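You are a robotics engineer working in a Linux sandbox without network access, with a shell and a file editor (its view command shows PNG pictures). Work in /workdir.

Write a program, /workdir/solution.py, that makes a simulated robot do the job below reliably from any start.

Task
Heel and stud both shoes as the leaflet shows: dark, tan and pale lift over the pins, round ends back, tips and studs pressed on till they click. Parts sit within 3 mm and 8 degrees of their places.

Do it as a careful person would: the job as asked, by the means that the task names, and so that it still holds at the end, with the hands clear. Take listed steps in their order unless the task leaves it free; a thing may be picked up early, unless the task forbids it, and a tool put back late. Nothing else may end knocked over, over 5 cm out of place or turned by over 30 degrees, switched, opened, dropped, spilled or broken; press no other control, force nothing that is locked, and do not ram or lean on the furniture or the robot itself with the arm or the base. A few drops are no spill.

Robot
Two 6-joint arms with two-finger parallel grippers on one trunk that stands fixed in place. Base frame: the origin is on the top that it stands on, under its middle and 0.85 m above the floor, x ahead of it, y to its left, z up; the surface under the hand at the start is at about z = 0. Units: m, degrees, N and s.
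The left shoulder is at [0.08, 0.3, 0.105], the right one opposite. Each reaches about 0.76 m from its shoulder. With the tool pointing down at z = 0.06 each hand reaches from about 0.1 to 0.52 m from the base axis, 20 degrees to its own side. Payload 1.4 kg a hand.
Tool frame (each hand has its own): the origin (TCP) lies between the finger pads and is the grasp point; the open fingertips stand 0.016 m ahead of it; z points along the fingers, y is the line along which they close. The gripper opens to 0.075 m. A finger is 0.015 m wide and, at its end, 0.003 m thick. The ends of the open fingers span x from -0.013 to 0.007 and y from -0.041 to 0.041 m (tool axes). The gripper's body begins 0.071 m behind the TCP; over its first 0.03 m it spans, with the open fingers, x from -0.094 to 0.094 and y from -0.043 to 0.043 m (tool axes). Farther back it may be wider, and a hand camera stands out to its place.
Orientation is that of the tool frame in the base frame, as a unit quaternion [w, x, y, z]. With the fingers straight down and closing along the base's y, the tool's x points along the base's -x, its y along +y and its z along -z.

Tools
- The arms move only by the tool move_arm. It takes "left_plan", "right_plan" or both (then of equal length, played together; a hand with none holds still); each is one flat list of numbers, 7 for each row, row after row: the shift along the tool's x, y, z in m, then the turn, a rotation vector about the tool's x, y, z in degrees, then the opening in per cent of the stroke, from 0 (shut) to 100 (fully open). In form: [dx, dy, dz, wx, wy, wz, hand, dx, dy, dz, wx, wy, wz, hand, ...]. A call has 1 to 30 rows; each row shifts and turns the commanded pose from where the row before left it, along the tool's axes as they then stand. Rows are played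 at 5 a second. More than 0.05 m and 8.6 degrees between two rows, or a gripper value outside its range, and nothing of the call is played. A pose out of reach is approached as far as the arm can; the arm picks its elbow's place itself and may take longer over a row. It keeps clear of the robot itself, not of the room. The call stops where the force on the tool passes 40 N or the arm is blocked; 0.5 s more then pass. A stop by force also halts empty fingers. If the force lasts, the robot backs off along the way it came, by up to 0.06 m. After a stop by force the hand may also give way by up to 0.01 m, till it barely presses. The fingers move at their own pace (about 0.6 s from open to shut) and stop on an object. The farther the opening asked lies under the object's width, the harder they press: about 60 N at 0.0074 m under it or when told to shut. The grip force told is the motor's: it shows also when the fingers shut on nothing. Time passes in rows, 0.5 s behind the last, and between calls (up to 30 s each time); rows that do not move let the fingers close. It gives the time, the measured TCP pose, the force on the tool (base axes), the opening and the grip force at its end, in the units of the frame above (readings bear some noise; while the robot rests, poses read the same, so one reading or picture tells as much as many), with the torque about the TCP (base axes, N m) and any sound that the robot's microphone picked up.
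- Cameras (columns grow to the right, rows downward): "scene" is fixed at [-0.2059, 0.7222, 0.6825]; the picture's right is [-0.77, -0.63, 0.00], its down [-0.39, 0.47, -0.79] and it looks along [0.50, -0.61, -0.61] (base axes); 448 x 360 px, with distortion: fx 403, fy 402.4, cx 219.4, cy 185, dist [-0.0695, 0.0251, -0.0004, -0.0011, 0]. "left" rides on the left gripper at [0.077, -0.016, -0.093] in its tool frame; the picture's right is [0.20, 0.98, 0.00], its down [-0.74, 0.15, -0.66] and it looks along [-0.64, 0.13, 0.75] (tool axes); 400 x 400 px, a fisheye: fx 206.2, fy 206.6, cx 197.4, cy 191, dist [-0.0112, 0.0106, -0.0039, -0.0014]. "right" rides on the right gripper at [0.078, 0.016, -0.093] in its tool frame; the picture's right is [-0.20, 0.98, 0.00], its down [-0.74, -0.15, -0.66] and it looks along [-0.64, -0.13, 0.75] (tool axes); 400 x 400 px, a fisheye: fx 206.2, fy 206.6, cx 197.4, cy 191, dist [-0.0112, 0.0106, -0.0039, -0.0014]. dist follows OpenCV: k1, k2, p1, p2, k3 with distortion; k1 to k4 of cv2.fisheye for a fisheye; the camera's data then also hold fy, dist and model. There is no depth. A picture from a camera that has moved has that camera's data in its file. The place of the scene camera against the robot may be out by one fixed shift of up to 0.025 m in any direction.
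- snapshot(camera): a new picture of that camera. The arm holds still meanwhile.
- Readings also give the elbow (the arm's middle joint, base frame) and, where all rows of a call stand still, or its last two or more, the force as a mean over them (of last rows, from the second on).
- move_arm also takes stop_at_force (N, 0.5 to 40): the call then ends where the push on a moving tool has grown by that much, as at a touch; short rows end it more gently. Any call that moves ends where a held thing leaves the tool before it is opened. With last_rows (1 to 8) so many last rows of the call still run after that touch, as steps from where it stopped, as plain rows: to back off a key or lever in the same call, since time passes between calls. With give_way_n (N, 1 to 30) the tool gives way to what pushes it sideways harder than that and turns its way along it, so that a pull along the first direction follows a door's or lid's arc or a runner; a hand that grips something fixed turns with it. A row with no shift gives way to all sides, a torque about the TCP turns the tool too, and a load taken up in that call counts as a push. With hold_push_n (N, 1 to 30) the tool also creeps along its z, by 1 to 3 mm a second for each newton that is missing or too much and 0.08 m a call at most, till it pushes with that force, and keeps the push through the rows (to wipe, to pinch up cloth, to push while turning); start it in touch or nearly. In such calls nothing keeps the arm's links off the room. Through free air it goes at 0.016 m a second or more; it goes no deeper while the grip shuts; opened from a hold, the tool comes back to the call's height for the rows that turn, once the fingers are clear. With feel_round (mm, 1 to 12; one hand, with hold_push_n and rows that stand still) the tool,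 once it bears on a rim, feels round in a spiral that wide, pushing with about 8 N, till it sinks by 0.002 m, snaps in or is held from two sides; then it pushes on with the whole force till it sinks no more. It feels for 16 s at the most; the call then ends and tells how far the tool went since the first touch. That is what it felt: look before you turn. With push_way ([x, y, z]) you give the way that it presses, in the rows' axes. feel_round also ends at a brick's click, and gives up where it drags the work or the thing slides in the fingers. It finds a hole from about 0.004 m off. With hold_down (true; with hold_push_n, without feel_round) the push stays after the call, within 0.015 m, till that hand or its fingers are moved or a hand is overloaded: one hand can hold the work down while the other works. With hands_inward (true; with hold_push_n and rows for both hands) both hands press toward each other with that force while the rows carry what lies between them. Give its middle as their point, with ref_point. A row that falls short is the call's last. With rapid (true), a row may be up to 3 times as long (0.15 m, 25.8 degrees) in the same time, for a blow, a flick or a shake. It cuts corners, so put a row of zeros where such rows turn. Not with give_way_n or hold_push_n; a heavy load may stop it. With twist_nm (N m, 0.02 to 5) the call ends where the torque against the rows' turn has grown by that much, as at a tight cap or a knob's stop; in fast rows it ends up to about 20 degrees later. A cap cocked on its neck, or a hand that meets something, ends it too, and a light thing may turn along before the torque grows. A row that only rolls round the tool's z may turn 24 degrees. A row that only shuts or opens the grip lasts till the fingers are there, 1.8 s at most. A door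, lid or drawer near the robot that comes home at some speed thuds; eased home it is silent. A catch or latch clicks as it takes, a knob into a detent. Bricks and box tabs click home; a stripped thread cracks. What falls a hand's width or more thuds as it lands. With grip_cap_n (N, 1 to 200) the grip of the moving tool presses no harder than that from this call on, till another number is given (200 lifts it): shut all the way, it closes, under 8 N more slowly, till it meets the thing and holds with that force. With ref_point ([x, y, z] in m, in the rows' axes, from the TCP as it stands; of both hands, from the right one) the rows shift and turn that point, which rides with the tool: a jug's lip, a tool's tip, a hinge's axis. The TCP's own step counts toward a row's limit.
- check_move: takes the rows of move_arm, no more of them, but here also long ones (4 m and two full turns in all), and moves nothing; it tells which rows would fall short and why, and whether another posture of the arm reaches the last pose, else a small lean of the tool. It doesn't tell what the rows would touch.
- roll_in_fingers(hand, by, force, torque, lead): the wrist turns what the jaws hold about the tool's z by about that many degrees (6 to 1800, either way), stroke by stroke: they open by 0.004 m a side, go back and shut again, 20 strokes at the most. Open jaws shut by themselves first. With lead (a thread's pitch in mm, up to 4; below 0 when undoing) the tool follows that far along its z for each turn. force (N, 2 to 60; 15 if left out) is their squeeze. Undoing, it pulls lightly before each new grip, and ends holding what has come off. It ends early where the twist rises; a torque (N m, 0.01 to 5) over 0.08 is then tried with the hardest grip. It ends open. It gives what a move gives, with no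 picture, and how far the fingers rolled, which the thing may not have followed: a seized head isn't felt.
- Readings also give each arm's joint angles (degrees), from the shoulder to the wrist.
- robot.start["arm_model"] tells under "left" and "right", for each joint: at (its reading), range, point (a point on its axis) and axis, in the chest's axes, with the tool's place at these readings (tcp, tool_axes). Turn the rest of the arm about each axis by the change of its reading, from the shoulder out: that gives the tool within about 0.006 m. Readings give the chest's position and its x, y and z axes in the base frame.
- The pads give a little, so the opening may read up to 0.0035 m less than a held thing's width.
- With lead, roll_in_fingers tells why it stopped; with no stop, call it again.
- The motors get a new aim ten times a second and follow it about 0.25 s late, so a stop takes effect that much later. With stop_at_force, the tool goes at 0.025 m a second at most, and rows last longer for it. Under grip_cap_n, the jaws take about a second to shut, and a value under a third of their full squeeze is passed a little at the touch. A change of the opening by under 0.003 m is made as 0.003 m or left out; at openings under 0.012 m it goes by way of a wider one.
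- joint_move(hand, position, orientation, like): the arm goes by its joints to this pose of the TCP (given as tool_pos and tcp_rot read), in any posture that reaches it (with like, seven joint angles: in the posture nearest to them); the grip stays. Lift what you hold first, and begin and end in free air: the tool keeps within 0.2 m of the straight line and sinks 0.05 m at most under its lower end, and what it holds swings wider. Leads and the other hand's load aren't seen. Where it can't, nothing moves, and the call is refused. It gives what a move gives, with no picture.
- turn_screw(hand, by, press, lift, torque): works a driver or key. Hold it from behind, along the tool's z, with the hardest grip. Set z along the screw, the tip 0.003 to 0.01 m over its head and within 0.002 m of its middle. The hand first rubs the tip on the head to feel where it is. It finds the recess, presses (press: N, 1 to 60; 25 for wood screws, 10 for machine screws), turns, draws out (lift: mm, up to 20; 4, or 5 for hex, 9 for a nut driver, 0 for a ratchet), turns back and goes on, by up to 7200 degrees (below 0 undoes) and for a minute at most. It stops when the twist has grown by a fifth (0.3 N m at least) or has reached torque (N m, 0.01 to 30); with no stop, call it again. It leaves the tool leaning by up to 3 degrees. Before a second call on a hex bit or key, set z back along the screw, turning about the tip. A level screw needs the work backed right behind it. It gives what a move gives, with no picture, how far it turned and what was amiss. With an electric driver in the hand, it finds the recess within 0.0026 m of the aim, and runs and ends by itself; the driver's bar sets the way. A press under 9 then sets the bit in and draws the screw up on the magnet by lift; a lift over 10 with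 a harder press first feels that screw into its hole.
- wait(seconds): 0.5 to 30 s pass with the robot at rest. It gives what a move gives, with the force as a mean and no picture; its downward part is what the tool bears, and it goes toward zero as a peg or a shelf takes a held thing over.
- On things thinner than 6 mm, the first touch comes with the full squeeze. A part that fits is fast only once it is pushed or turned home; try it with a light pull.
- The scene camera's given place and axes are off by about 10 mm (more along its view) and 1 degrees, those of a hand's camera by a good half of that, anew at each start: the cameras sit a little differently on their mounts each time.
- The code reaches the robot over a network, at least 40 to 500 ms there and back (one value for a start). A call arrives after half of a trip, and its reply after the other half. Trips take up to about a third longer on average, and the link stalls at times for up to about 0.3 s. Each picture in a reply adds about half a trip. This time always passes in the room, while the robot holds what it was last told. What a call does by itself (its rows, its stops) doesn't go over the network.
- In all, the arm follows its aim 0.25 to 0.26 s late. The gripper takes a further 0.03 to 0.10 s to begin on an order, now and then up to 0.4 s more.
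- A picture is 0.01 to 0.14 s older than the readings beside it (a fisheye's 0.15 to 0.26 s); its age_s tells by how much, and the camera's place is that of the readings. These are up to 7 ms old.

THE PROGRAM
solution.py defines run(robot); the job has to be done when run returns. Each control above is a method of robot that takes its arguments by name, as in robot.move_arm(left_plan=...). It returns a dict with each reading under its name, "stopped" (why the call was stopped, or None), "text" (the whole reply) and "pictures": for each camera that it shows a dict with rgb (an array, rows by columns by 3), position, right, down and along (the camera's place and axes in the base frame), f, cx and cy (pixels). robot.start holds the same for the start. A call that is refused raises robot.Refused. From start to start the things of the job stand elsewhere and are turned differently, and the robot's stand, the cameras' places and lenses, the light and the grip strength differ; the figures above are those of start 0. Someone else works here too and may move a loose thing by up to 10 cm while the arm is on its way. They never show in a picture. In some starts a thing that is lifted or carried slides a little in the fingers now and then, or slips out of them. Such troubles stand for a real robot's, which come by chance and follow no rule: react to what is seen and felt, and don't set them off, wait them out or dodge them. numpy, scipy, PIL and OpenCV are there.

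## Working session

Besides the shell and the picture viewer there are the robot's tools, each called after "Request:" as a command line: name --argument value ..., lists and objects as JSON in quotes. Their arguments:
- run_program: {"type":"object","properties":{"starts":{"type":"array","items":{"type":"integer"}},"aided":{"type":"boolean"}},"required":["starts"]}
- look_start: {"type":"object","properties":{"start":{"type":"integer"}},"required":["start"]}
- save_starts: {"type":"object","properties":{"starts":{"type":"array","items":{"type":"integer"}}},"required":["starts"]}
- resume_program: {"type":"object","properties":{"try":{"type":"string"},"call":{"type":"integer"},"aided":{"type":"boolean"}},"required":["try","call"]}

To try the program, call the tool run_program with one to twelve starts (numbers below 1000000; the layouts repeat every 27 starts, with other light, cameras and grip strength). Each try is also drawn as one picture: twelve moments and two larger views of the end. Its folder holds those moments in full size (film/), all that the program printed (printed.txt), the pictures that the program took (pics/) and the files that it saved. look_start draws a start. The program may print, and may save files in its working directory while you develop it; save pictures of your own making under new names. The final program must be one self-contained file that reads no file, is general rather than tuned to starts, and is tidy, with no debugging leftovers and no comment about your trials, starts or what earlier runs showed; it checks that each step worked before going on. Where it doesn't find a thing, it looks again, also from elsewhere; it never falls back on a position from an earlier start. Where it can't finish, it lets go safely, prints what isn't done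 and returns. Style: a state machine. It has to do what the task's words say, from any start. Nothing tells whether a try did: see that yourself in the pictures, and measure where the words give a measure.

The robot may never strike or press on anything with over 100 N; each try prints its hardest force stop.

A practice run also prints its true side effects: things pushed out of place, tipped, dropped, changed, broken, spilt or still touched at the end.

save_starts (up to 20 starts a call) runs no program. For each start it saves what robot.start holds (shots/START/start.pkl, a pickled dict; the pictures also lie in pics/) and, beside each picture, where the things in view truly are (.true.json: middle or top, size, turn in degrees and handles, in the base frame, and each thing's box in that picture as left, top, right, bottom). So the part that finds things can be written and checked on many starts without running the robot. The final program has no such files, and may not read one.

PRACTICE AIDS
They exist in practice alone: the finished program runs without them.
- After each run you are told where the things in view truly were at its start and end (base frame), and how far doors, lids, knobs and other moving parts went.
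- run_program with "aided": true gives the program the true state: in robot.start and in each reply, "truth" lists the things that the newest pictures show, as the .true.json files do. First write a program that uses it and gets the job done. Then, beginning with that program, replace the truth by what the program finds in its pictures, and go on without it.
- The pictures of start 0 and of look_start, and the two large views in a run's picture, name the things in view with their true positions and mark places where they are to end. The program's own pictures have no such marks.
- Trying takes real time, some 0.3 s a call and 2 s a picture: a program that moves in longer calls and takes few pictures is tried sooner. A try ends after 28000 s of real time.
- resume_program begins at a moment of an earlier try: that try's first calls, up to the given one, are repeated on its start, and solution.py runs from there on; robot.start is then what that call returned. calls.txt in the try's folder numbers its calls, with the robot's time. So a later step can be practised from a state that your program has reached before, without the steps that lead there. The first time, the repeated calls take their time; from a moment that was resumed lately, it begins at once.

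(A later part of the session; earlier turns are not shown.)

```bash
cd /workdir && wc -l src/* && cat src/k_job.py
```

```text
   102 src/a_geometry.py
   100 src/b_chain.py
   136 src/c_view.py
   166 src/d_shapes.py
   105 src/e_align.py
   111 src/f_belief.py
   214 src/g_find.py
   217 src/h_arm.py
   345 src/i_bench.py
   586 src/j_work.py
   449 src/k_job.py
  2531 total


# ---------------------------------------------------------------------------- the job

class Job:
    """The state machine.  Each state is a method that returns the next one.

    At first, and for each arm:  calibrate > survey
    For each place:              choose > reach > close_in > grasp > route > carry > fit > seat > verify > advance
    A part that lies wrongly:    route > turn > choose
    A check that fails:          search, rethink, forget, back_off, miss, tap, lose, inspect
    A move that is stopped:      recover
    """
    JACK_VIEWS = [([250, 120, 215], -60, 35), ([215, 170, 188], -100, 27), ([205, 70, 212], -15, 34),
                  ([300, 150, 215], -70, 35), ([180, 120, 215], -50, 30)]
    TABLE_VIEWS = [([385, 290, 140], 0, 3), ([290, 300, 145], 50, 3), ([230, 370, 145], 18, 2),
                   ([230, 215, 145], -26, 2), ([190, 410, 125], -20, -3), ([190, 240, 125], 18, -1),
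                   ([270, 260, 125], -86, 3), ([400, 230, 165], -40, 10), ([390, 440, 145], 23, 12),
                   ([270, 470, 130], 64, -1), ([170, 470, 145], 57, 3)]
    MISSES = np.array([(0, 0), (0, 0), (0, 0), (1, 0), (0, 0), (0, 0),
                       (-1, 0), (0, 1), (0, 0), (0, -1), (1, 0), (-1, 0)])
    MOST_TRIES, MOST_STOPS, MOST_TIME = 30, 10, 3600

    def __init__(self, robot):
        self.jack = Jack()
        self.todo = self.jack.places()
        self.benches = {side: Bench(Arm(robot, side), self.jack) for side in ('left', 'right')}
        self.side, self.work = 'left', HeelWork(self.benches['left'])
        self.grip, self.doubts = None, []
        self.stop, self.unsure = None, True
        self.tries = self.searches = self.misses = self.taps = self.clicks = self.stops = 0

    @property
    def arm(self):
        return self.work.arm

    @property
    def bench(self):
        return self.work.bench

    @property
    def shape(self):
        return self.todo[0][0]

    @property
    def fast(self):
        """Whether the part at the next place has clicked, or needs no click."""
        return self.arm.clicks > self.clicks or self.shape not in (TIP, STUD)

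    def run(self):
        """Step through the states.  A stopped or refused move leads to `recover`, too many of them to the end."""
        state = self.calibrate
        while state:
            try:
                state = state()
            except (Stopped, self.arm.robot.Refused, ValueError) as stop:
                self.stop = stop if isinstance(stop, Stopped) else Stopped('refused')
                self.stops += 1 if self.stop.struck else 0.4
                spare = self.MOST_STOPS + 5 - self.stops
                state = self.recover if spare > 2 else self.finish if spare > 0 else None
        self.report()

    def calibrate(self):
        """Find the jack, and with it how the arm and its camera differ from their readings."""
        if not self.sight_jack():
            return self.finish
        return self.survey if self.work.held is None else self.route

    def sight_jack(self):
        """Look at the jack from several sides.  True if at least two pictures agree on it."""
        work, arm, good = self.work, self.arm, 0
        if self.bench.to_jack is None:
            work.see_fingers(arm.look())
        else:
            arm.belief.doubt()
        for view_pose in 2 * self.JACK_VIEWS:
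            if not self.bench.travel(work.pose(*view_pose), load=work.load()):
                continue
            view = arm.look()
            if good and work.see_jack(view):
                good += 1
            elif good < 2 and work.find_jack(view):
                good = 1
            else:
                continue
            self.bench.ground.add(view)
            if good == 3:
                break
        self.unsure = good < 2
        if not self.unsure:
            self.bench.mark_known()
        return not self.unsure

    def survey(self):
        """Map the arm's side of the table and list the loose parts there."""
        self.work.part = None
        for view_pose in self.TABLE_VIEWS[3::-1]:
            self.take_stock(self.work.pose(*view_pose))
        return self.choose

    def inspect(self):
        """A part has got away: see whether it is in its place after all, or lies on the shoes."""
        work = self.work
        if not self.sight_jack():
            return self.finish
        poses, level = work.shoe_views()
        work.levels.add(level)
        for T in poses:
            if not self.bench.travel(T, Hand.STROKE):
                continue
            view = self.arm.look()
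            work.see_jack(view)
            if T is poses[0] and work.in_place(view):
                return self.judge(True)
            work.take_stock(view)
            for part in work.askew(view):
                self.bench.enter(part)
        if self.arm.clicks > self.clicks:
            return self.judge(False)
        return self.choose if any(part.on_shoe for part in self.bench.parts) else self.survey

    def take_stock(self, T):
        """List what shows from a pose, or from as near to it as there is room."""
        poses = [shifted(T, [0, self.work.sign * out, up])
                 for out, up in ((0, 0), (15, 0), (30, 5), (45, 10), (60, 10), (0, 20), (-30, 10))]
        lacks = [np.inf if q is None else max(10 - self.bench.gaps(q, Hand.STROKE).min(), 0)
                 for q in map(self.arm.belief.joints, poses)]
        if min(lacks) > 12 or not self.bench.travel(poses[np.argmin(lacks)], Hand.STROKE):
            return
        view = self.arm.look()
        self.bench.ground.add(view)
        self.bench.ground.rebuild(self.bench.parts)
        self.work.take_stock(view)
        self.bench.ground.rebuild(self.bench.parts)

    def search(self):
        """No part for the next place is known: look from elsewhere, on the shoes, and with the other arm."""
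        views = self.TABLE_VIEWS + self.JACK_VIEWS
        rounds, view = divmod(self.searches, len(views) + 2)
        self.searches += 1
        if view < len(views):
            self.take_stock(self.work.pose(*views[view]))
        elif view == len(views):
            return self.inspect
        elif rounds < 2:
            self.side = 'left' if self.side == 'right' else 'right'
        else:
            return self.finish
        return self.choose

    def change_over(self):
        """Go on with the other arm, or with the other kind of part."""
        if self.side != self.arm.side:
            self.bench.park()
        self.work = (StudWork if self.shape is STUD else HeelWork)(self.benches[self.side])
        self.clicks, self.unsure = self.arm.clicks, True
        return self.calibrate

    def choose(self):
        """Pick the part for the next place that is easiest to take."""
        work = self.work
        work.part = None
        if self.tries >= self.MOST_TRIES or self.stops >= self.MOST_STOPS or self.arm.clock > self.MOST_TIME:
            return self.finish
        if self.side != self.arm.side or self.shape not in work.SHAPES:
            return self.change_over
        if self.unsure:
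            return self.calibrate
        work.prepare(*self.todo[0])
        ranked = []
        for part in self.bench.parts:
            if part.shape is self.shape and part.plain and part.low and part.failures < 3 + self.searches / 2:
                doubt = 40 * part.failures + 60 * (part.seen < 2) - 200 * part.on_shoe
                ranked += [(cost + doubt, part) for cost, _ in islice(work.plan(part, False), 1)]
        if not ranked:
            return self.search
        work.part = min(ranked, key=lambda pair: pair[0])[1]
        return self.reach

    def reach(self):
        """Settle on a grip, go over the part and look whether it is still as known."""
        work, arm, part = self.work, self.arm, self.work.part
        self.grip, self.tries = None, self.tries + 1
        inward = unit((arm.chain.base - part.middle) * [1, 1, 0])
        for _, grip in islice(work.plan(part), 30):
            T, held = work.grip_pose(part, grip)
            if arm.allows([shifted(T, 55 * UP), T, shifted(T, 4 * inward - 6 * UP)]):
                self.grip = grip
                break
        if self.grip is None:
            part.failures += 2
            return self.choose
        if not self.bench.travel(shifted(T, 55 * UP), work.opening(part.shape, held)):
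            return self.back_off
        view = arm.look()
        work.take_stock(view)
        work.track(part)
        if not work.find(part, view):
            return self.forget
        self.bench.enter(part)
        return self.close_in if self.grip_suits(held) else self.rethink

    def grip_suits(self, planned):
        """Whether the grip still fits the part.  One that keeps looking different is taken as it lies."""
        work, part = self.work, self.work.part
        T, held = work.grip_pose(part, self.grip)
        alike = angle((inv(T) @ part.T)[:3, 2], planned[:3, 2]) < 20 and angle(held[:3, 2], planned[:3, 2]) < 9
        return (alike or part.failures > 3) and work.grip_cost(part, self.grip) < work.HARD

    def rethink(self):
        """The part lies otherwise than was thought."""
        self.work.part.failures += 0.7
        return self.choose

    def forget(self):
        """The part is not where it was: drop it from the list."""
        self.bench.parts = [part for part in self.bench.parts if part is not self.work.part]
        return self.choose

    def close_in(self):
        """Come down on the part in steps, correcting by a picture after each."""
        work, arm, part = self.work, self.arm, self.work.part
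        planned = work.grip_pose(part, self.grip)[1]
        aside = work.way_in(part, self.grip)
        for height, pace in ((18, 10), (0, 4), (0, 2), (0, 2), (0, 2)):
            if pace == 4 and aside.any():
                arm.steer(shifted(work.grip_pose(part, self.grip)[0], aside), pace)
            T = shifted(work.grip_pose(part, self.grip)[0], height * UP + aside * (height > 0))
            arm.steer(T, pace)
            if length((arm.tool - T)[:3, 3]) > 9:
                return self.back_off
            found = work.find(part, arm.look())
            if height and not found:
                return self.back_off
            if not self.grip_suits(planned):
                arm.rise(30)
                return self.rethink
            if height:
                work.settle(part)
            off = difference(arm.tool, work.grip_pose(part, self.grip)[0])
            if not height and (not found or -2 < off[2] < 1 and length(off[:2]) < 2):
                break
        slack = min(part.failures / 2, 2)
        near = length(off[:2]) < 3 + slack + length(aside) / 5 and -4 < off[2] < work.leeway(part) + slack
        return self.grasp if near else self.back_off

    def back_off(self):
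        """This grip does not work: something is in the hand's way, or the fingers shut on nothing."""
        part = self.work.part
        part.failures += 1
        part.bad_grips.append(self.grip)
        if length(self.arm.tool[:3, 3] - part.middle) < 45:
            self.arm.rise(30)
        return self.choose

    def grasp(self):
        """Shut the fingers, lift the part and check that it came along."""
        work, arm, part = self.work, self.arm, self.work.part
        held = inv(arm.tool) @ part.T
        work.held = pose(work.grip_pose(part, self.grip)[1][:3, :3], held[:3, 3])
        work.held[1, 3] -= apply(work.held, part.shape.middle)[1]
        work.tracked = None
        arm.fingers(0, grip_cap_n=work.SQUEEZE)
        if not work.grips_part():
            arm.fingers(work.opening(part.shape, work.held))
            work.held, part.evidence, part.ceiling = None, 0, part.T[2, 3] - 2
            return self.back_off
        self.bench.strike(part)
        arm.rise(30, 8)
        return self.route

    def route(self):
        """Decide, from how the part sits in the fingers, whether it can be fitted so."""
        work = self.work
        if not work.measure(self.arm.look()):
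            return self.lose
        if self.stops >= self.MOST_STOPS:
            return self.turn
        if self.unsure:
            return self.calibrate
        return self.carry if work.ready(work.held) else self.turn

    def turn(self):
        """Lay the part down so that the next grip is a better one."""
        work, arm, part = self.work, self.arm, self.work.part
        for _, T, settled in work.ways_down(part, work.held)[:10] + [(0, part.T @ inv(work.held), part.T)]:
            over = shifted(T, 25 * UP)
            if (settled is part.T or arm.allows([over, T])) and self.bench.travel(over, load=work.load()):
                break
        else:
            raise Stopped('no way to lay the part down')
        if not work.measure(arm.look()):
            return self.lose
        arm.steer(shifted(T, UP * (work.bottom(part.shape, settled) - work.bottom(part.shape, T @ work.held) - 2)), 4)
        settled = shifted(settled, (arm.tool @ work.held - settled)[:3, 3] * [1, 1, 0])
        arm.fingers(work.opening(part.shape, work.held))
        work.lay(part, settled)
        arm.rise(30, 10)
        work.track(part)
        work.locate(part, arm.look())
        return self.choose

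    def carry(self):
        """Bring the part over its place, and check that it still sits well in the fingers."""
        work = self.work
        if not self.bench.travel(work.hover(16) @ inv(work.held), load=work.load()):
            self.tries += 1
            return self.turn
        self.taps, self.clicks = 0, self.arm.clicks
        return self.fit if work.check() else self.route

    def fit(self):
        """Get the part onto its pins or into its hole, aiming a little differently after a miss."""
        work, arm = self.work, self.arm
        went_on = work.thread(self.MISSES[self.misses % len(self.MISSES)] * work.MISS)
        if not work.grips_part():
            return self.lose
        return self.seat if went_on or arm.clicks > self.clicks else self.miss

    def miss(self):
        """The part has not gone on: lift it for another try, or for another grip."""
        work, arm = self.work, self.arm
        self.misses += 1
        arm.rise(max((work.hover(14) - arm.tool @ work.held)[2, 3], 0), 6)
        arm.anchor()
        if not work.measure(arm.look()):
            return self.lose
        if self.misses % 4 == 0 or not work.ready(work.held, 3):
            return self.turn
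        return self.calibrate if self.misses % 4 == 2 else self.fit

    def seat(self):
        """Press a tip or stud home, and let go."""
        work, arm = self.work, self.arm
        if not self.fast:
            arm.press(work.held[:3, 3], 27)
        if not self.fast and self.shape is TIP and self.misses < 6:
            return self.miss
        arm.fingers(work.width(self.shape, work.held) + 9)
        work.held = None
        arm.rise(25, 8)
        arm.anchor()
        return self.verify

    def verify(self):
        """Check by a picture that the part is in its place, and by its click that it is fast."""
        work, arm = self.work, self.arm
        if length((arm.tool - work.target)[:3, 3]) > 90:
            return self.inspect
        view = arm.look()
        work.see_jack(view)
        return self.judge(True) if work.in_place(view) else self.inspect

    def judge(self, there):
        """The state that follows when the part has been seen in its place, or only been heard."""
        if not self.fast and self.taps < 3:
            return self.tap
        if not (there and self.fast):
            self.doubts.append(self.name(self.todo[0]))
        return self.advance

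    def tap(self):
        """Press on the part with the shut fingertips."""
        work, arm = self.work, self.arm
        self.taps += 1
        top, heading, lean = work.tap_pose()
        at = Hand.CORNERS[0] - X
        arm.steer(tool_pose(top + 16 * UP, heading, lean, at), 10)
        arm.anchor()
        if apply(arm.tool, at)[2] < top[2] + 5:
            arm.rise(20)
            return self.verify
        arm.fingers(0)
        work.see_jack(arm.look())
        arm.steer(tool_pose(work.tap_pose()[0] - 3 * UP, heading, lean, at), 3)
        arm.press(at, 28 + 2 * self.taps)
        arm.rise(28, 8, 30)
        return self.verify

    def advance(self):
        """Go on to the next place: the left arm has the heels, the right one the studs."""
        self.jack.fitted.append(self.todo.pop(0))
        self.tries = self.searches = self.misses = self.stops = self.taps = 0
        for part in self.bench.parts:
            part.failures /= 2
        self.clicks, self.work.part = self.arm.clicks, None
        if not self.todo:
            return self.finish
        self.side = 'right' if self.shape is STUD else 'left'
        return self.choose

    def lose(self):
        """The part has left the fingers.  Near its place it may have gone in all the same."""
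        work, arm = self.work, self.arm
        opening, work.held = work.width(self.shape, work.held) + 9, None
        arm.fingers(opening)
        arm.rise(20, 8)
        return self.verify

    def recover(self):
        """A move was stopped: get clear, and go on from what the fingers hold."""
        work, arm = self.work, self.arm
        if self.stop.struck:
            self.unsure = True
            arm.retreat(40)
        arm.anchor()
        if self.stop.short:
            self.bench.park(work.load())
        if work.held is not None:
            return self.route if work.grips_part() else self.lose
        if self.stops >= self.MOST_STOPS or not self.todo:
            return self.finish
        if work.part in self.bench.parts:
            work.part.failures += 1
            work.part.bad_grips += [self.grip] * (self.grip is not None)
        elif work.part is not None:
            return self.verify
        return self.choose

    def finish(self):
        """Set a part that is still held down on what is under it, and take the hand clear."""
        work, arm = self.work, self.arm
        if work.held is not None:
            T, opening = arm.tool @ work.held, work.opening(self.shape, work.held)
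            under = T[:3, 3] - np.outer(np.arange(T[2, 3] - 12), UP)
            room = np.r_[self.bench.distance(under) < 5, True].argmax()
            work.held = None
            with suppress(Stopped):
                arm.rise(-room, 8)
            arm.fingers(opening)
            arm.rise(40)
        self.bench.park()

    @staticmethod
    def name(item):
        shape, place = item
        return f"{shape.name} on the {'left' if place[1, 3] > 0 else 'right'} shoe"

    def report(self):
        if self.doubts:
            print('Not confirmed:', ', '.join(self.doubts))
        if self.todo:
            print('Not done:', ', '.join(self.name(item) for item in self.todo))
        if not self.todo and not self.doubts:
            print('Both shoes are heeled and studded.')


def run(robot):
    Job(robot).run()
```

```bash
cd /workdir && cat src/j_work.py
```

```text
# ---------------------------------------------------------------------------- handling the parts

class Work:
    """What an arm does with its parts.  `held` is the pose in the tool's frame of the part in its fingers."""
    REGRIP, HARD = 30, 400

    def __init__(self, bench):
        self.bench, self.arm, self.jack, self.belief = bench, bench.arm, bench.jack, bench.arm.belief
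        self.sign = self.arm.chain.sign
        self.part = self.held = self.tracked = self.shape = self.place = None
        self.levels = {14}

    def pose(self, p, heading, lean):
        """A tool pose given for the left arm, mirrored for the right one."""
        return tool_pose(np.multiply(p, [1, self.sign, 1]), heading * self.sign, lean)

    def prepare(self, shape, place):
        self.shape, self.place = shape, place

    @property
    def target(self):
        """The pose in the room that the next part is to have."""
        return self.belief.thing(Belief.JACK) @ self.place

    def sight(self, slot, shape, view, share):
        """Fit a shape where it is expected, and learn from the fit if it is a good one."""
        arm = self.arm
        fit = Sighting(view, shape, *self.belief.expect(slot, arm.q, arm.way))
        good = fit.share > share and fit.count >= 12 and fit.surprise < 6
        if good:
            self.belief.learn(slot, arm.q, arm.way, fit.Z, fit.information, fit.pull)
            view.pose = arm.camera
        return good

    def see_fingers(self, view):
        """Learn from the fingers in a picture how the camera sits on its mount."""
        arm, view.free = self.arm, view.open
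        Z, covariance = self.belief.expect(None, arm.q, arm.way)
        fits = [Sighting(view, Fingers(arm.opening), shifted(Z, depth * UP), covariance) for depth in range(-24, 25, 8)]
        fit = max(fits, key=lambda fit: fit.share)
        if fit.share > 0.68:
            self.belief.learn(None, arm.q, arm.way, fit.Z, np.linalg.inv(fit.covariance + Fingers.NOISE))

    def mask_load(self, view):
        if self.held is not None:
            view.free &= ~view.cover(apply(inv(self.belief.mount()) @ self.held, self.shape.corners), 4)

    def see_jack(self, view):
        """Correct the belief by a picture of the jack.  False if it does not show where it is expected."""
        self.mask_load(view)
        for _ in range(2):
            if self.sight(Belief.JACK, self.jack, view, 0.55):
                self.bench.to_jack = inv(self.belief.thing(Belief.JACK))
                return True
            self.belief.loosen(Belief.DRIFT, 3 * Belief.WANDER)
        return False

    def find_jack(self, view):
        """Search a picture for the jack, anywhere on the table in front of the robot."""
        self.mask_load(view)
        guess = pose(p=[255, 30, 0])
        for T in placings(view, self.jack, [moved(guess, [0, 0, 0, 0, 0, yaw]) for yaw in range(-20, 21, 4)],
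                          square(108, 4), 3.0)[:4]:
            self.belief.place(Belief.JACK, T, [15, 15, 0.1, 0.05, 0.05, 4])
            if self.sight(Belief.JACK, self.jack, view, 0.65):
                self.bench.to_jack = inv(self.belief.thing(Belief.JACK))
                return True
        return False

    def is_loose(self, part, view):
        """Whether a part can lie where a picture shows it, and is not one of those that are fitted."""
        at, eye = apply(self.bench.to_jack, [part.middle, view.pose[:3, 3]])
        if any(length(np.cross(apply(T, shape.middle) - eye, unit(at - eye))) < 0.4 * shape.radius + 7
               for shape, T in self.jack.fitted if shape is part.shape):
            return False
        if part.on_shoe:
            return self.jack.distance(at, False) < part.shape.radius + 5
        return not self.jack.hides(at[None], eye, 20)[0]

    def loose_parts(self, view):
        parts = [part for level in self.levels for part in self.detect(TopView(view, level))]
        return [part for part in parts if self.is_loose(part, view)]

    def find(self, part, view):
        """Correct a part's pose by a picture.  False if it is not there."""
        return self.locate(part, view) and (not part.on_shoe or self.is_loose(part, view))

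    def askew(self, view):
        """A list with the part that lies over its place without being fitted, if there is one."""
        return []

    def take_stock(self, view):
        """Bring the list of loose parts up to date with a picture."""
        bench, eye = self.bench, view.pose[:3, 3]
        missed = [part for part in bench.parts if part.shape in self.SHAPES]
        for new in self.loose_parts(view):
            if any(new.overlaps(other) for other in bench.parts if other not in missed):
                continue
            apart = [length(np.cross(old.middle - eye, unit(new.middle - eye))) + 99 * (old.shape is not new.shape)
                     for old in missed]
            if min(apart, default=99) < 0.4 * new.shape.radius + 10:
                old = missed.pop(int(np.argmin(apart)))
                old.confirm(new, eye)
                self.merge(old, new, view)
            else:
                bench.parts.append(new)
        for part in missed:
            around = part.middle + (part.shape.radius + 8) * CIRCLE
            if any(part.overlaps(other) for other in bench.parts if other not in missed):
                part.seen = 0
            elif view.at(around)[1].all() and unit(eye - part.middle)[2] > 0.7:
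                part.seen -= 1
        bench.parts = [part for part in bench.parts if part.seen > 0]

    def track(self, part):
        """Let the filter follow this part."""
        if part is self.tracked and length(self.belief.thing(Belief.PART)[:3, 3] - part.T[:3, 3]) < 3:
            self.belief.loosen(Belief.PART, [1, 1, 0.5, 1, 1, 1])
        else:
            self.belief.place(Belief.PART, part.T, [5, 5, 5, 3, 3, 4])
        self.tracked = part

    def settle(self, part):
        """Use what is known of the height at which a part rests."""

    @staticmethod
    def leeway(part):
        """How far above their aim the fingers may stop and still get a good grip."""
        return 2.5 if part.shape is STUD and part.T[2, 2] > 0.5 else 4.5

    def lay(self, part, settled):
        """List the part that the fingers have just let go."""
        part.T, part.seen, part.bad_grips, self.held = settled, 3, [], None
        self.bench.enter(part)

    def grip_cost(self, part, grip):
        """How cramped the hand is in a grip and above it, and how like the grip is to those that have failed."""
        T, held = self.grip_pose(part, grip)
        opening, floor = self.opening(part.shape, held), self.bottom(part.shape, part.T) + 6
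        cost = self.bench.cost(T, opening, part, floor)
        if cost < np.inf:
            cost += 3 * self.bench.cost(shifted(T, 50 * UP), opening, part)
        likeness = [abs(wrapped(grip[0] - bad[0])) / 2 + abs(grip[1] - bad[1]) for bad in part.bad_grips]
        return cost + sum(max(25 - gap, 0) for gap in likeness)

    def way_in(self, part, grip):
        """The level offset at which the fingers come down, to slide in to a part that lies against a thing."""
        T, held = self.grip_pose(part, grip)
        opening, floor = self.opening(part.shape, held), self.bottom(part.shape, part.T) + 6
        offsets = np.outer([0, 8, -8], unit(np.cross(T[:3, 1], UP)))
        costs = [self.bench.cost(shifted(T, offset), opening, part, floor) + 20 * offset.any() for offset in offsets]
        return offsets[np.argmin(costs)]

    def plan(self, part, thorough=True):
        """Yield the grips of a part with what each costs till the part can be fitted, the cheapest first."""
        grips, onward = dict(self.grips(part)), {}
        helds = {grip: self.grip_pose(part, grip)[1] for grip in grips}
        queue = sorted((extra + self.REGRIP * (not self.ready(helds[grip])), 0, grip) for grip, extra in grips.items())
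        while queue and queue[0][0] < self.HARD:
            cost, stage, grip = heapq.heappop(queue)
            held = helds[grip]
            if stage == 0:
                heapq.heappush(queue, (cost + self.grip_cost(part, grip), 1, grip))
            elif stage == 1 and not self.ready(held):
                key = tuple(np.round(self.grip_key(held)))
                if key not in onward:
                    ways = self.ways_down(part, held) if thorough else [(self.stages(held) * self.REGRIP,)]
                    onward[key] = ways[0][0] if ways else np.inf
                heapq.heappush(queue, (cost + onward[key], 2, grip))
            else:
                yield cost, grip

    def ways_down(self, part, held):
        """Cost, tool pose and resulting pose for each way to lay a held part down, the best first."""
        ways, opening = [], self.opening(part.shape, held)
        rim = apply(held, part.shape.rim[::5])
        for spot in self.bench.spots(part):
            radial = bearing(spot - self.arm.chain.base)
            for released, settled, grips, extra in self.lay_downs(part.shape, held, spot, radial):
                T = released @ inv(held)
                cost = extra + self.bench.cost(T, opening, part, spot[2] + 6, rim) + length(spot - part.middle) / 40
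                if cost < self.HARD:
                    retakes = (self.grip_pose(Part(part.shape, settled), grip)[0] for grip in grips)
                    cost += min(self.bench.cost(retake, opening, part, spot[2] + 6) for retake in retakes)
                    ways.append((cost, T, settled))
        return sorted((way for way in ways if way[0] < self.HARD), key=lambda way: way[0])

    def load(self):
        return [] if self.held is None else apply(self.held, self.shape.corners[::6])

    def grips_part(self):
        """Whether the fingers stand as far apart as the held part is wide."""
        return self.least_width() - 6 < self.arm.opening < self.width(self.shape, self.held) + 4

    @staticmethod
    def width(shape, held):
        return np.ptp(apply(held, shape.corners)[:, 1])

    def opening(self, shape, held):
        return min(self.width(shape, held) + 17, Hand.STROKE)

    @staticmethod
    def bottom(shape, T):
        points = np.vstack([shape.corners, STEM_END]) if shape is STUD else shape.corners
        return apply(T, points)[:, 2].min()

    def check(self):
        """Look at the held part and the shoes.  False if the part is gone or has turned too far to be fitted."""
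        view = self.arm.look()
        if not self.measure(view):
            return False
        self.see_jack(view)
        return self.ready(self.held, 5)

    def servo(self, aim, near_enough):
        """Bring the held part to aim(), a pose in the room, looking after each move."""
        for _ in range(4):
            self.arm.steer(aim() @ inv(self.held), 4)
            if not self.check():
                return False
            if near_enough(difference(self.arm.tool @ self.held, aim())):
                break
        return True


class HeelWork(Work):
    """The lifts and tips: gripped lengthwise, and slid onto the pins from the arm's own side."""
    SHAPES, SQUEEZE, MISS = HEELS, 30, (1.6, 1.6)

    @staticmethod
    def detect(top):
        return [Part(shape, T) for shape, T in top.heels()]

    @staticmethod
    def merge(old, new, view):
        if length(new.middle - view.pose[:3, 3]) < 280 or length(new.middle - old.middle) > 12:
            old.T = new.T

    def locate(self, part, view):
        """Correct the tracked part's pose by its edges and holes in a picture."""
        if not self.sight(Belief.PART, part.shape, view, 0.6):
            return False
        part.T = self.belief.thing(Belief.PART)
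        return part.shape in (heel_kinds(view, part.T) or HEELS)

    @staticmethod
    def grips(part):
        """Headings and leans of the hand, each with a cost.  Skew grips serve to get a part out of a corner."""
        leans = (20, 0), (27, 3), (10, 4), (0, 12), (-12, 20), (-22, 28), (-31, 36)
        return [((heading + skew, lean), extra + (40 + abs(skew)) * (skew != 0))
                for heading, skew, (lean, extra) in product((-90, 0, 90, 180), range(-30, 31, 15), leans)]

    @staticmethod
    def grip_pose(part, grip):
        """The tool's pose for a grip, and the part's pose in the tool's frame."""
        (heading, lean), shape, T = grip, part.shape, part.T
        if angle(T[:3, 2], UP) < 5:
            T = pose(rot(UP * bearing(T[:3, 0])), T[:3, 3])
        pinch = Hand.pinch(lean, 2.4 if shape is TIP else 3.3)
        held = inv(tool_pose(shape.middle if abs(wrapped(2 * heading)) > 90 else 6 * X, heading, lean, pinch))
        across = apply(held, shape.corners)[:, 1]
        held[1, 3] -= (across.min() + across.max()) / 2
        return T @ inv(held), held

    def ready(self, held, slack=0):
        """Whether a part that is held so can be fitted without another grip."""
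        return self.sign * held[1, 0] > 0.98 and 2 - slack < np.arcsin(-held[0, 2]) / RAD < 32 + slack

    def least_width(self):
        return np.ptp(self.shape.corners[:, :2], axis=0).min()

    @staticmethod
    def grip_key(held):
        return np.r_[2 * held[1, :2], 5 * held[0, 2]]

    @staticmethod
    def stages(held):
        return 0.3

    def lay_downs(self, shape, held, spot, radial):
        """Yield the part's pose as let go and as settled, the grips to take it again, and an extra cost."""
        for yaw in radial + 90 * self.sign + np.arange(-90, 91, 15):
            T = pose(rot(UP * yaw), spot + UP * shape.height / 2 - rot(UP * yaw) @ shape.middle)
            yield T, T, [(-90 * self.sign, 20)], 0

    def measure(self, view):
        """Find the held part in a picture: first where it was, then as if it had slid."""
        to_camera = inv(self.belief.mount())
        turn = np.kron(np.eye(2), to_camera[:3, :3])
        fits = []
        for spread in ([0.6, 0.4, 0.6, 0.5, 1.2, 0.5], [4, 1, 4, 2, 8, 2]):
            covariance = turn @ np.diag(np.square(spread)) @ turn.T
            fits.append(Sighting(view, self.shape, to_camera @ self.held, covariance))
        fit = max(fits, key=lambda fit: fit.share + 0.1 * fit.holes + 0.08 * (fit is fits[0]))
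        if fit.share > 0.6:
            self.held = inv(to_camera) @ fit.Z
        return self.grips_part()

    @property
    def on_pins(self):
        """How far above its place the part stands when it rests on the pins' ends."""
        return Jack.PIN_TOP + self.shape.height / 2 - self.place[2, 3]

    @property
    def above(self):
        return (self.arm.tool @ self.held - self.target)[2, 3]

    def hover(self, height, miss=(0, 0)):
        """The part's pose at a height over the pins' ends."""
        return shifted(self.target, [miss[1], miss[0], self.on_pins + height])

    def thread(self, miss):
        """Lower the part onto the pins, aiming off by `miss`.  True if it went on."""
        arm, tip = self.arm, self.shape is TIP
        if not self.servo(lambda: self.hover(4, miss),
                          lambda off: length(off[:2]) < 0.9 and abs(off[2]) < 2.5 and length(off[3:]) < 2.5):
            return False
        arm.rise(self.on_pins - self.above - (6 if tip else 9), 2.5)
        if self.above > self.on_pins - (2 if tip else 5.5):
            arm.wobble(self.held[:3, 3], 3.5, 2)
        if not tip:
            if self.above > self.on_pins - 4.5:
                return False
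            arm.rise(-self.above - 3, 6)
            if self.above > 2:
                arm.wobble(self.held[:3, 3], 6, 1.5)
        felt = self.above
        if not self.check():
            return False
        off = difference(arm.tool @ self.held, self.target)
        return length(off[:2]) < 3.2 and max(off[2], felt - 1) < (3 if tip else 5) and length(off[3:]) < 8

    def in_place(self, view):
        fit = Sighting(view, self.shape, *in_camera(view, self.target, [1.5, 1.5, 2, 2, 2, 3]))
        off = difference(view.pose @ fit.Z, self.target)
        return self.shape in heel_kinds(view, view.pose @ fit.Z) and length(off[:3]) < 4 and length(off[3:]) < 8

    def askew(self, view):
        guesses = [shifted(self.target, self.on_pins * share * UP) for share in (0.5, 1)]
        fits = [Sighting(view, self.shape, *in_camera(view, T, [4, 4, 3, 10, 10, 10]))
                for T in placings(view, self.shape, guesses, square(14, 2), 1.5)]
        fits = [fit for fit in fits if fit.share > 0.62 and self.shape in heel_kinds(view, view.pose @ fit.Z)]
        return [Part(self.shape, view.pose @ max(fits, key=lambda fit: fit.share).Z)] if fits else []

    def tap_pose(self):
        """The middle of the fitted part's top, and the heading and lean of the hand that presses on it."""
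        return apply(self.target, self.shape.middle + UP * self.shape.height / 2), -90 * self.sign, 12

    def shoe_views(self):
        """Tool poses that show the next place and what lies near it, and the height at which that would lie."""
        return [tool_pose(self.target[:3, 3] * [1, 1, 0] + 195 * UP, -90 * self.sign, 25)], Jack.PIN_TOP + 3


class StudWork(Work):
    """The studs: gripped by the head at a slant, and dragged over the sole till the stem drops into its hole.

    A stud rests on its stem, on stem and rim, on its side or on its head: RESTS are those tilts.
    """
    SHAPES, SQUEEZE, MISS, SLANT = (STUD,), 55, (2.5, 5), 35
    RESTS = np.array([0, 42, 90, 180])
    LEANS = {0: 35, 42: -7, 90: -15, 180: -30}
    TILTS = np.arccos(-Outline.AXES[:, 2]) / RAD
    ODDNESS = np.minimum(np.abs(TILTS[:, None] - RESTS) / 1.5 + [0, 2, 2, 2], 9).min(1)
    least_lean = 28

    def prepare(self, shape, place):
        """Also find the least lean of the hand with which the arm reaches this hole."""
        super().prepare(shape, place)
        hole, ahead = self.mouth()
        postures = ((lean, self.belief.joints(tool_pose(hole + 5 * UP, bearing(ahead), lean, Hand.pinch(35, 3))))
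                    for lean in range(28, 42))
        self.least_lean = next((lean for lean, q in postures if q is not None and q[2] > 36), 42)

    def detect(self, top):
        parts = []
        for outline in top.studs():
            part = Part(STUD, pose(p=outline.centre))
            self.project(part, outline)
            part.plain = part.on_shoe or outline.agreed >= 29
            part.low = part.on_shoe or self.bench.ground.is_open(part.middle)
            part.sightline = part.middle + np.outer([0, 45], outline.toward / outline.toward[2])
            parts.append(part)
        return parts

    def merge(self, old, new, view):
        if new.outline.toward[2] > 0.7 and old is not self.tracked:
            self.project(old, new.outline)

    def orient(self, part, outline):
        """Add an outline to what is known of where a stud's stem points, and give the weights of the axes."""
        trust = np.interp(outline.toward[2], [0.3, 0.7], [4, 18]) * np.clip((outline.agreed - 12) / 20, 0.1, 1)
        news = trust * np.tanh((outline.cost - outline.cost.min()) / trust)
        part.outline, part.evidence = outline, np.minimum(part.evidence - np.min(part.evidence), 14) + news
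        weights = Outline.weights(self.ODDNESS + part.evidence)
        stem = unit(weights @ Outline.AXES)
        tilt = angle(stem, -UP)
        rest = self.RESTS[np.abs(self.RESTS - tilt).argmin()]
        part.T = stud_pose(part.middle, self.tilted(rest if abs(rest - tilt) < 14 else tilt, bearing(stem)))
        return weights

    def project(self, part, outline):
        """Put a stud where its line of sight meets the height at which it rests."""
        centre = self.orient(part, outline) @ outline.centres
        ground = Jack.SOLE if part.on_shoe else 8 * (self.bench.ground.beside(centre)[0] < 0)
        height = part.T[2, 3] - self.bottom(STUD, part.T) + ground
        part.T[:3, 3] = centre + outline.toward * (height - centre[2]) / outline.toward[2]

    @staticmethod
    def tilted(tilt, heading):
        return compass(heading) * np.sin(tilt * RAD) - UP * np.cos(tilt * RAD)

    def lay(self, part, settled):
        turned = np.arccos(np.clip(Outline.AXES @ -settled[:3, 2], -1, 1)) / RAD
        part.evidence = (turned / 12) ** 2 * self.square(self.held)
        super().lay(part, settled)

    def locate(self, part, view):
        """Correct the tracked stud's pose by its outline in a picture."""
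        arm, outline = self.arm, Outline(view, view.pose, part.middle, 7)
        if outline.agreed < 15:
            return False
        centre, information = outline.information(self.orient(part, outline), True)
        seen, turn = inv(view.pose) @ pose(p=centre), view.pose[:3, :3]
        information = turn.T @ information @ turn
        expected, covariance = self.belief.expect(Belief.PART, arm.q, arm.way)
        gap = (seen - expected)[:3, 3]
        moved_off = gap @ np.linalg.solve(covariance[:3, :3] + np.linalg.inv(information), gap) > 16
        self.belief.loosen(Belief.PART, np.r_[np.full(3, 6 if moved_off else 0.15), 0, 0, 0])
        self.belief.learn(Belief.PART, arm.q, arm.way, seen, np.pad(information, (0, 3)))
        part.T[:3, 3] = self.belief.thing(Belief.PART)[:3, 3]
        return True

    def settle(self, part):
        """Use that a stud lies on the table, on the rack's plate, in one of the rack's holes or on a sole."""
        on_plate = np.clip(-self.bench.ground.beside(part.middle)[0] / 10, -1, 1)
        heights = part.T[2, 3] - self.bottom(STUD, part.T) + Jack.SOLE * part.on_shoe + np.array([0, 8, 12, 6])
        oddness = np.array([5, 5, 10, 6]) + on_plate * np.array([5, -5, -5, 0]) + 15 * (heights > part.ceiling)
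        self.belief.rest(heights, [0.7, 0.7, 0.7, 8], oddness)
        part.T[:3, 3], part.ceiling = self.belief.thing(Belief.PART)[:3, 3], np.inf

    def grips(self, part):
        """Headings and leans of the hand, each with a cost.  Skew grips serve to get a stud out of a corner."""
        stem = -part.T[:3, 2]
        tilt = angle(stem, -UP)
        lying = np.sin(tilt * RAD) ** 2
        skews = {bearing(stem) + turn: abs(wrapped(2 * turn)) / 2 * lying for turn in range(0, 360, 12)}
        direct = max(self.SLANT, self.least_lean) - round(tilt)
        leans = {-30, -15, 5, 20, 35, max(direct, -30)}
        return [((heading, lean), (0.6 * skew if skew < 12.5 else 70) + (tilt < 66) * abs(lean - direct) / 4)
                for (heading, skew), lean in product(skews.items(), leans)]

    def grip_pose(self, part, grip):
        """The tool's pose for a grip, and the stud's pose in the tool's frame once the fingers have squared it."""
        heading, lean = grip
        depth = np.interp(angle(part.T[:3, 2], UP), [45, 90], [2.9, 5])
        T = tool_pose(part.middle, heading, lean, Hand.pinch(lean, depth))
        held = inv(T) @ part.T
        return T, stud_pose(held[:3, 3], unit(-held[:3, 2] * [1, not self.square(held), 1]))

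    @staticmethod
    def square(held):
        """Whether the stem is about square to the line along which the fingers close."""
        return abs(held[1, 2]) < 0.35

    def least_width(self):
        return 18 if self.square(self.held) else 10

    @staticmethod
    def slant(held):
        """The angle from the fingers to the stem, toward the camera."""
        return np.arctan2(-held[0, 2], -held[2, 2]) / RAD

    def ready(self, held, slack=0):
        return self.square(held) and self.least_lean - 5 - slack < self.slant(held) < 46 + slack

    def grip_key(self, held):
        return [self.slant(held) / 10]

    def stages(self, held):
        return 1.3 * (abs(self.slant(held)) > 95) + 0.3

    @staticmethod
    def width(shape, held):
        return 18 + 2 * abs(held[1, 2])

    def lay_downs(self, shape, held, spot, radial):
        """Yield the stud's pose as let go and as settled, the grips to take it again, and an extra cost."""
        slant = self.slant(held)
        for tilt, slack, extra in ((0, 4, 5), (42, 16, 0), (90, 24, 1.2 * self.REGRIP), (180, 20, 2.4 * self.REGRIP)):
            for side in (1, -1):
                ideal = wrapped(slant - side * tilt)
                lean = np.clip(ideal, -20, 38)
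                if abs(lean - ideal) > slack or side < 0 and tilt % 180 == 0:
                    continue
                for heading in radial + np.arange(-100, 101, 25):
                    released = tool_pose(spot, heading, lean, held[:3, 3]) @ held
                    released = shifted(released, UP * (spot[2] - self.bottom(shape, released)))
                    onward = radial + np.array([0, 70, -70]) if tilt % 180 == 0 else [heading + 90 - 90 * side]
                    settled = stud_pose(released[:3, 3], self.tilted(tilt, onward[0] + 180))
                    settled = shifted(settled, UP * (spot[2] - self.bottom(shape, settled)))
                    yield released, settled, [(way, self.LEANS[tilt]) for way in onward], extra + abs(lean - ideal) / 3

    def measure(self, view):
        """Find the held stud in a picture: first where it was, then as if it had slid."""
        if not self.square(self.held):
            return self.grips_part()
        outline, prior = Outline(view, self.belief.mount(), self.held[:3, 3], 2), np.diag([1.2, 0.6, 1.2]) ** 2
        if outline.agreed < 13:
            slid = [Outline(view, self.belief.mount(), self.held[:3, 3] + way * UP, 2) for way in (-10, -7, -4, 4)]
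            slid = max(slid, key=lambda other: other.agreed)
            if slid.agreed > max(outline.agreed + 2, 10) and length(slid.plane @ (slid.centre - self.held[:3, 3])) > 3:
                outline, prior = slid, np.diag([4, 0.6, 4]) ** 2
        if outline.agreed >= 9:
            turned = np.arccos(np.clip(Outline.AXES @ -self.held[:3, 2], -1, 1)) / RAD
            cocked = np.minimum((Outline.AXES[:, 1] / 0.06) ** 2, 3 + (Outline.AXES[:, 1] / 0.25) ** 2)
            weights = Outline.weights(outline.cost + np.minimum((turned / 4) ** 2, 4 + turned / 4) + 99 * (turned > 35)
                                      + cocked)
            centre, information = outline.information(weights, False)
            before = np.clip(self.held[:3, 3], [-20, -0.7, -20], [20, 0.7, 20])
            centre = before + np.linalg.solve(information + np.linalg.inv(prior), information @ (centre - before))
            stem = weights @ Outline.AXES
            stem[1] = np.clip(stem[1], -0.3, 0.3) * (abs(stem[1]) > 0.1)
            self.held = stud_pose(centre, unit(stem))
        return self.grips_part()

    def mouth(self):
        """The mouth of the hole, and the level direction from the arm toward it."""
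        hole = apply(self.target, -5 * UP)
        return hole, unit((hole - self.arm.chain.base) * [1, 1, 0])

    def hover(self, height, miss=(0, 0)):
        """The stud's pose with its stem's end just beyond the hole, tilted forward but not to either side."""
        hole, ahead = self.mouth()
        side = np.cross(UP, ahead)
        R = (tool_pose(hole, bearing(ahead), min(self.slant(self.held) + 15, 52)) @ self.held)[:3, :3]
        R = rot(ahead * np.arctan2(R[:, 2] @ side, R[2, 2]) / RAD) @ R
        return pose(R, hole + (5 + miss[1]) * ahead + miss[0] * side + height * UP - R @ STEM_END)

    def thread(self, miss):
        """Drag the tilted stem back over its hole and stand it up.  True if it went in."""
        arm, ahead = self.arm, self.mouth()[1]
        side = np.cross(UP, ahead)
        if not self.servo(lambda: self.hover(7, miss),
                          lambda off: abs(off[:3] @ side) < 1.2 and abs(off[:3] @ ahead) < 2.5 and abs(off[2]) < 5):
            return False
        end, slant = apply(self.held, STEM_END), self.slant(self.held)
        arm.rise(self.mouth()[0][2] - apply(arm.tool, end)[2] - 5, 2.5)
        T, aims = arm.chain.fk(arm.q), []
        for k in range(13):
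            force = -3.5 * UP - 2 * min(1, k / 4) * ahead + 1.5 * np.cos(90 * k * RAD) * side
            aims.append(arm.pushing(arm.chain.ik(shifted(T, -k * ahead), True), end, force))
        arm.play(aims)
        T, aims = arm.chain.fk(arm.q), []
        swing = np.arctan2(arm.tool[:3, 2] @ ahead, -arm.tool[2, 2]) / RAD - max(slant + 2, self.least_lean - 2)
        for k in range(14):
            R = rot(side * swing * np.clip((k - 2) / 10, 0, 1)) @ T[:3, :3]
            force = -6 * UP + (k < 13) * (2 * compass(60 * k) - ahead)
            aims.append(arm.pushing(arm.chain.ik(pose(R, apply(T, end) - R @ end), True), end, force))
        arm.play(aims)
        for again in (True, False):
            if not self.check():
                return False
            off = apply(arm.tool @ self.held, STEM_END) - self.mouth()[0]
            if off[2] < -2.5 and abs(off @ side) < 2.5 and abs(off @ ahead) < 4.5:
                return True
            if not again or length(off[:2]) > 3:
                return False
            arm.wobble(end, 4, 3)

    def in_place(self, view):
        centre = self.target[:3, 3]
        outline = Outline(view, view.pose, centre, 4)
        if outline.agreed < 12:
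            return False
        weights = Outline.weights(outline.cost + (self.TILTS / 6) ** 2)
        return length(np.cross(weights @ outline.centres - centre, outline.toward)) < 3

    def tap_pose(self):
        return apply(self.target, 4.5 * UP), bearing(self.mouth()[1]), max(33, self.least_lean + 2)

    def shoe_views(self):
        spans = np.sign(self.place[1, 3]) * np.array([Jack.SPAN, -Jack.SPAN])
        middles = apply(self.belief.thing(Belief.JACK), [[45, span, 210] for span in spans])
        return [tool_pose(p, bearing(p - self.arm.chain.base), 45) for p in middles], Jack.SOLE + 9
```

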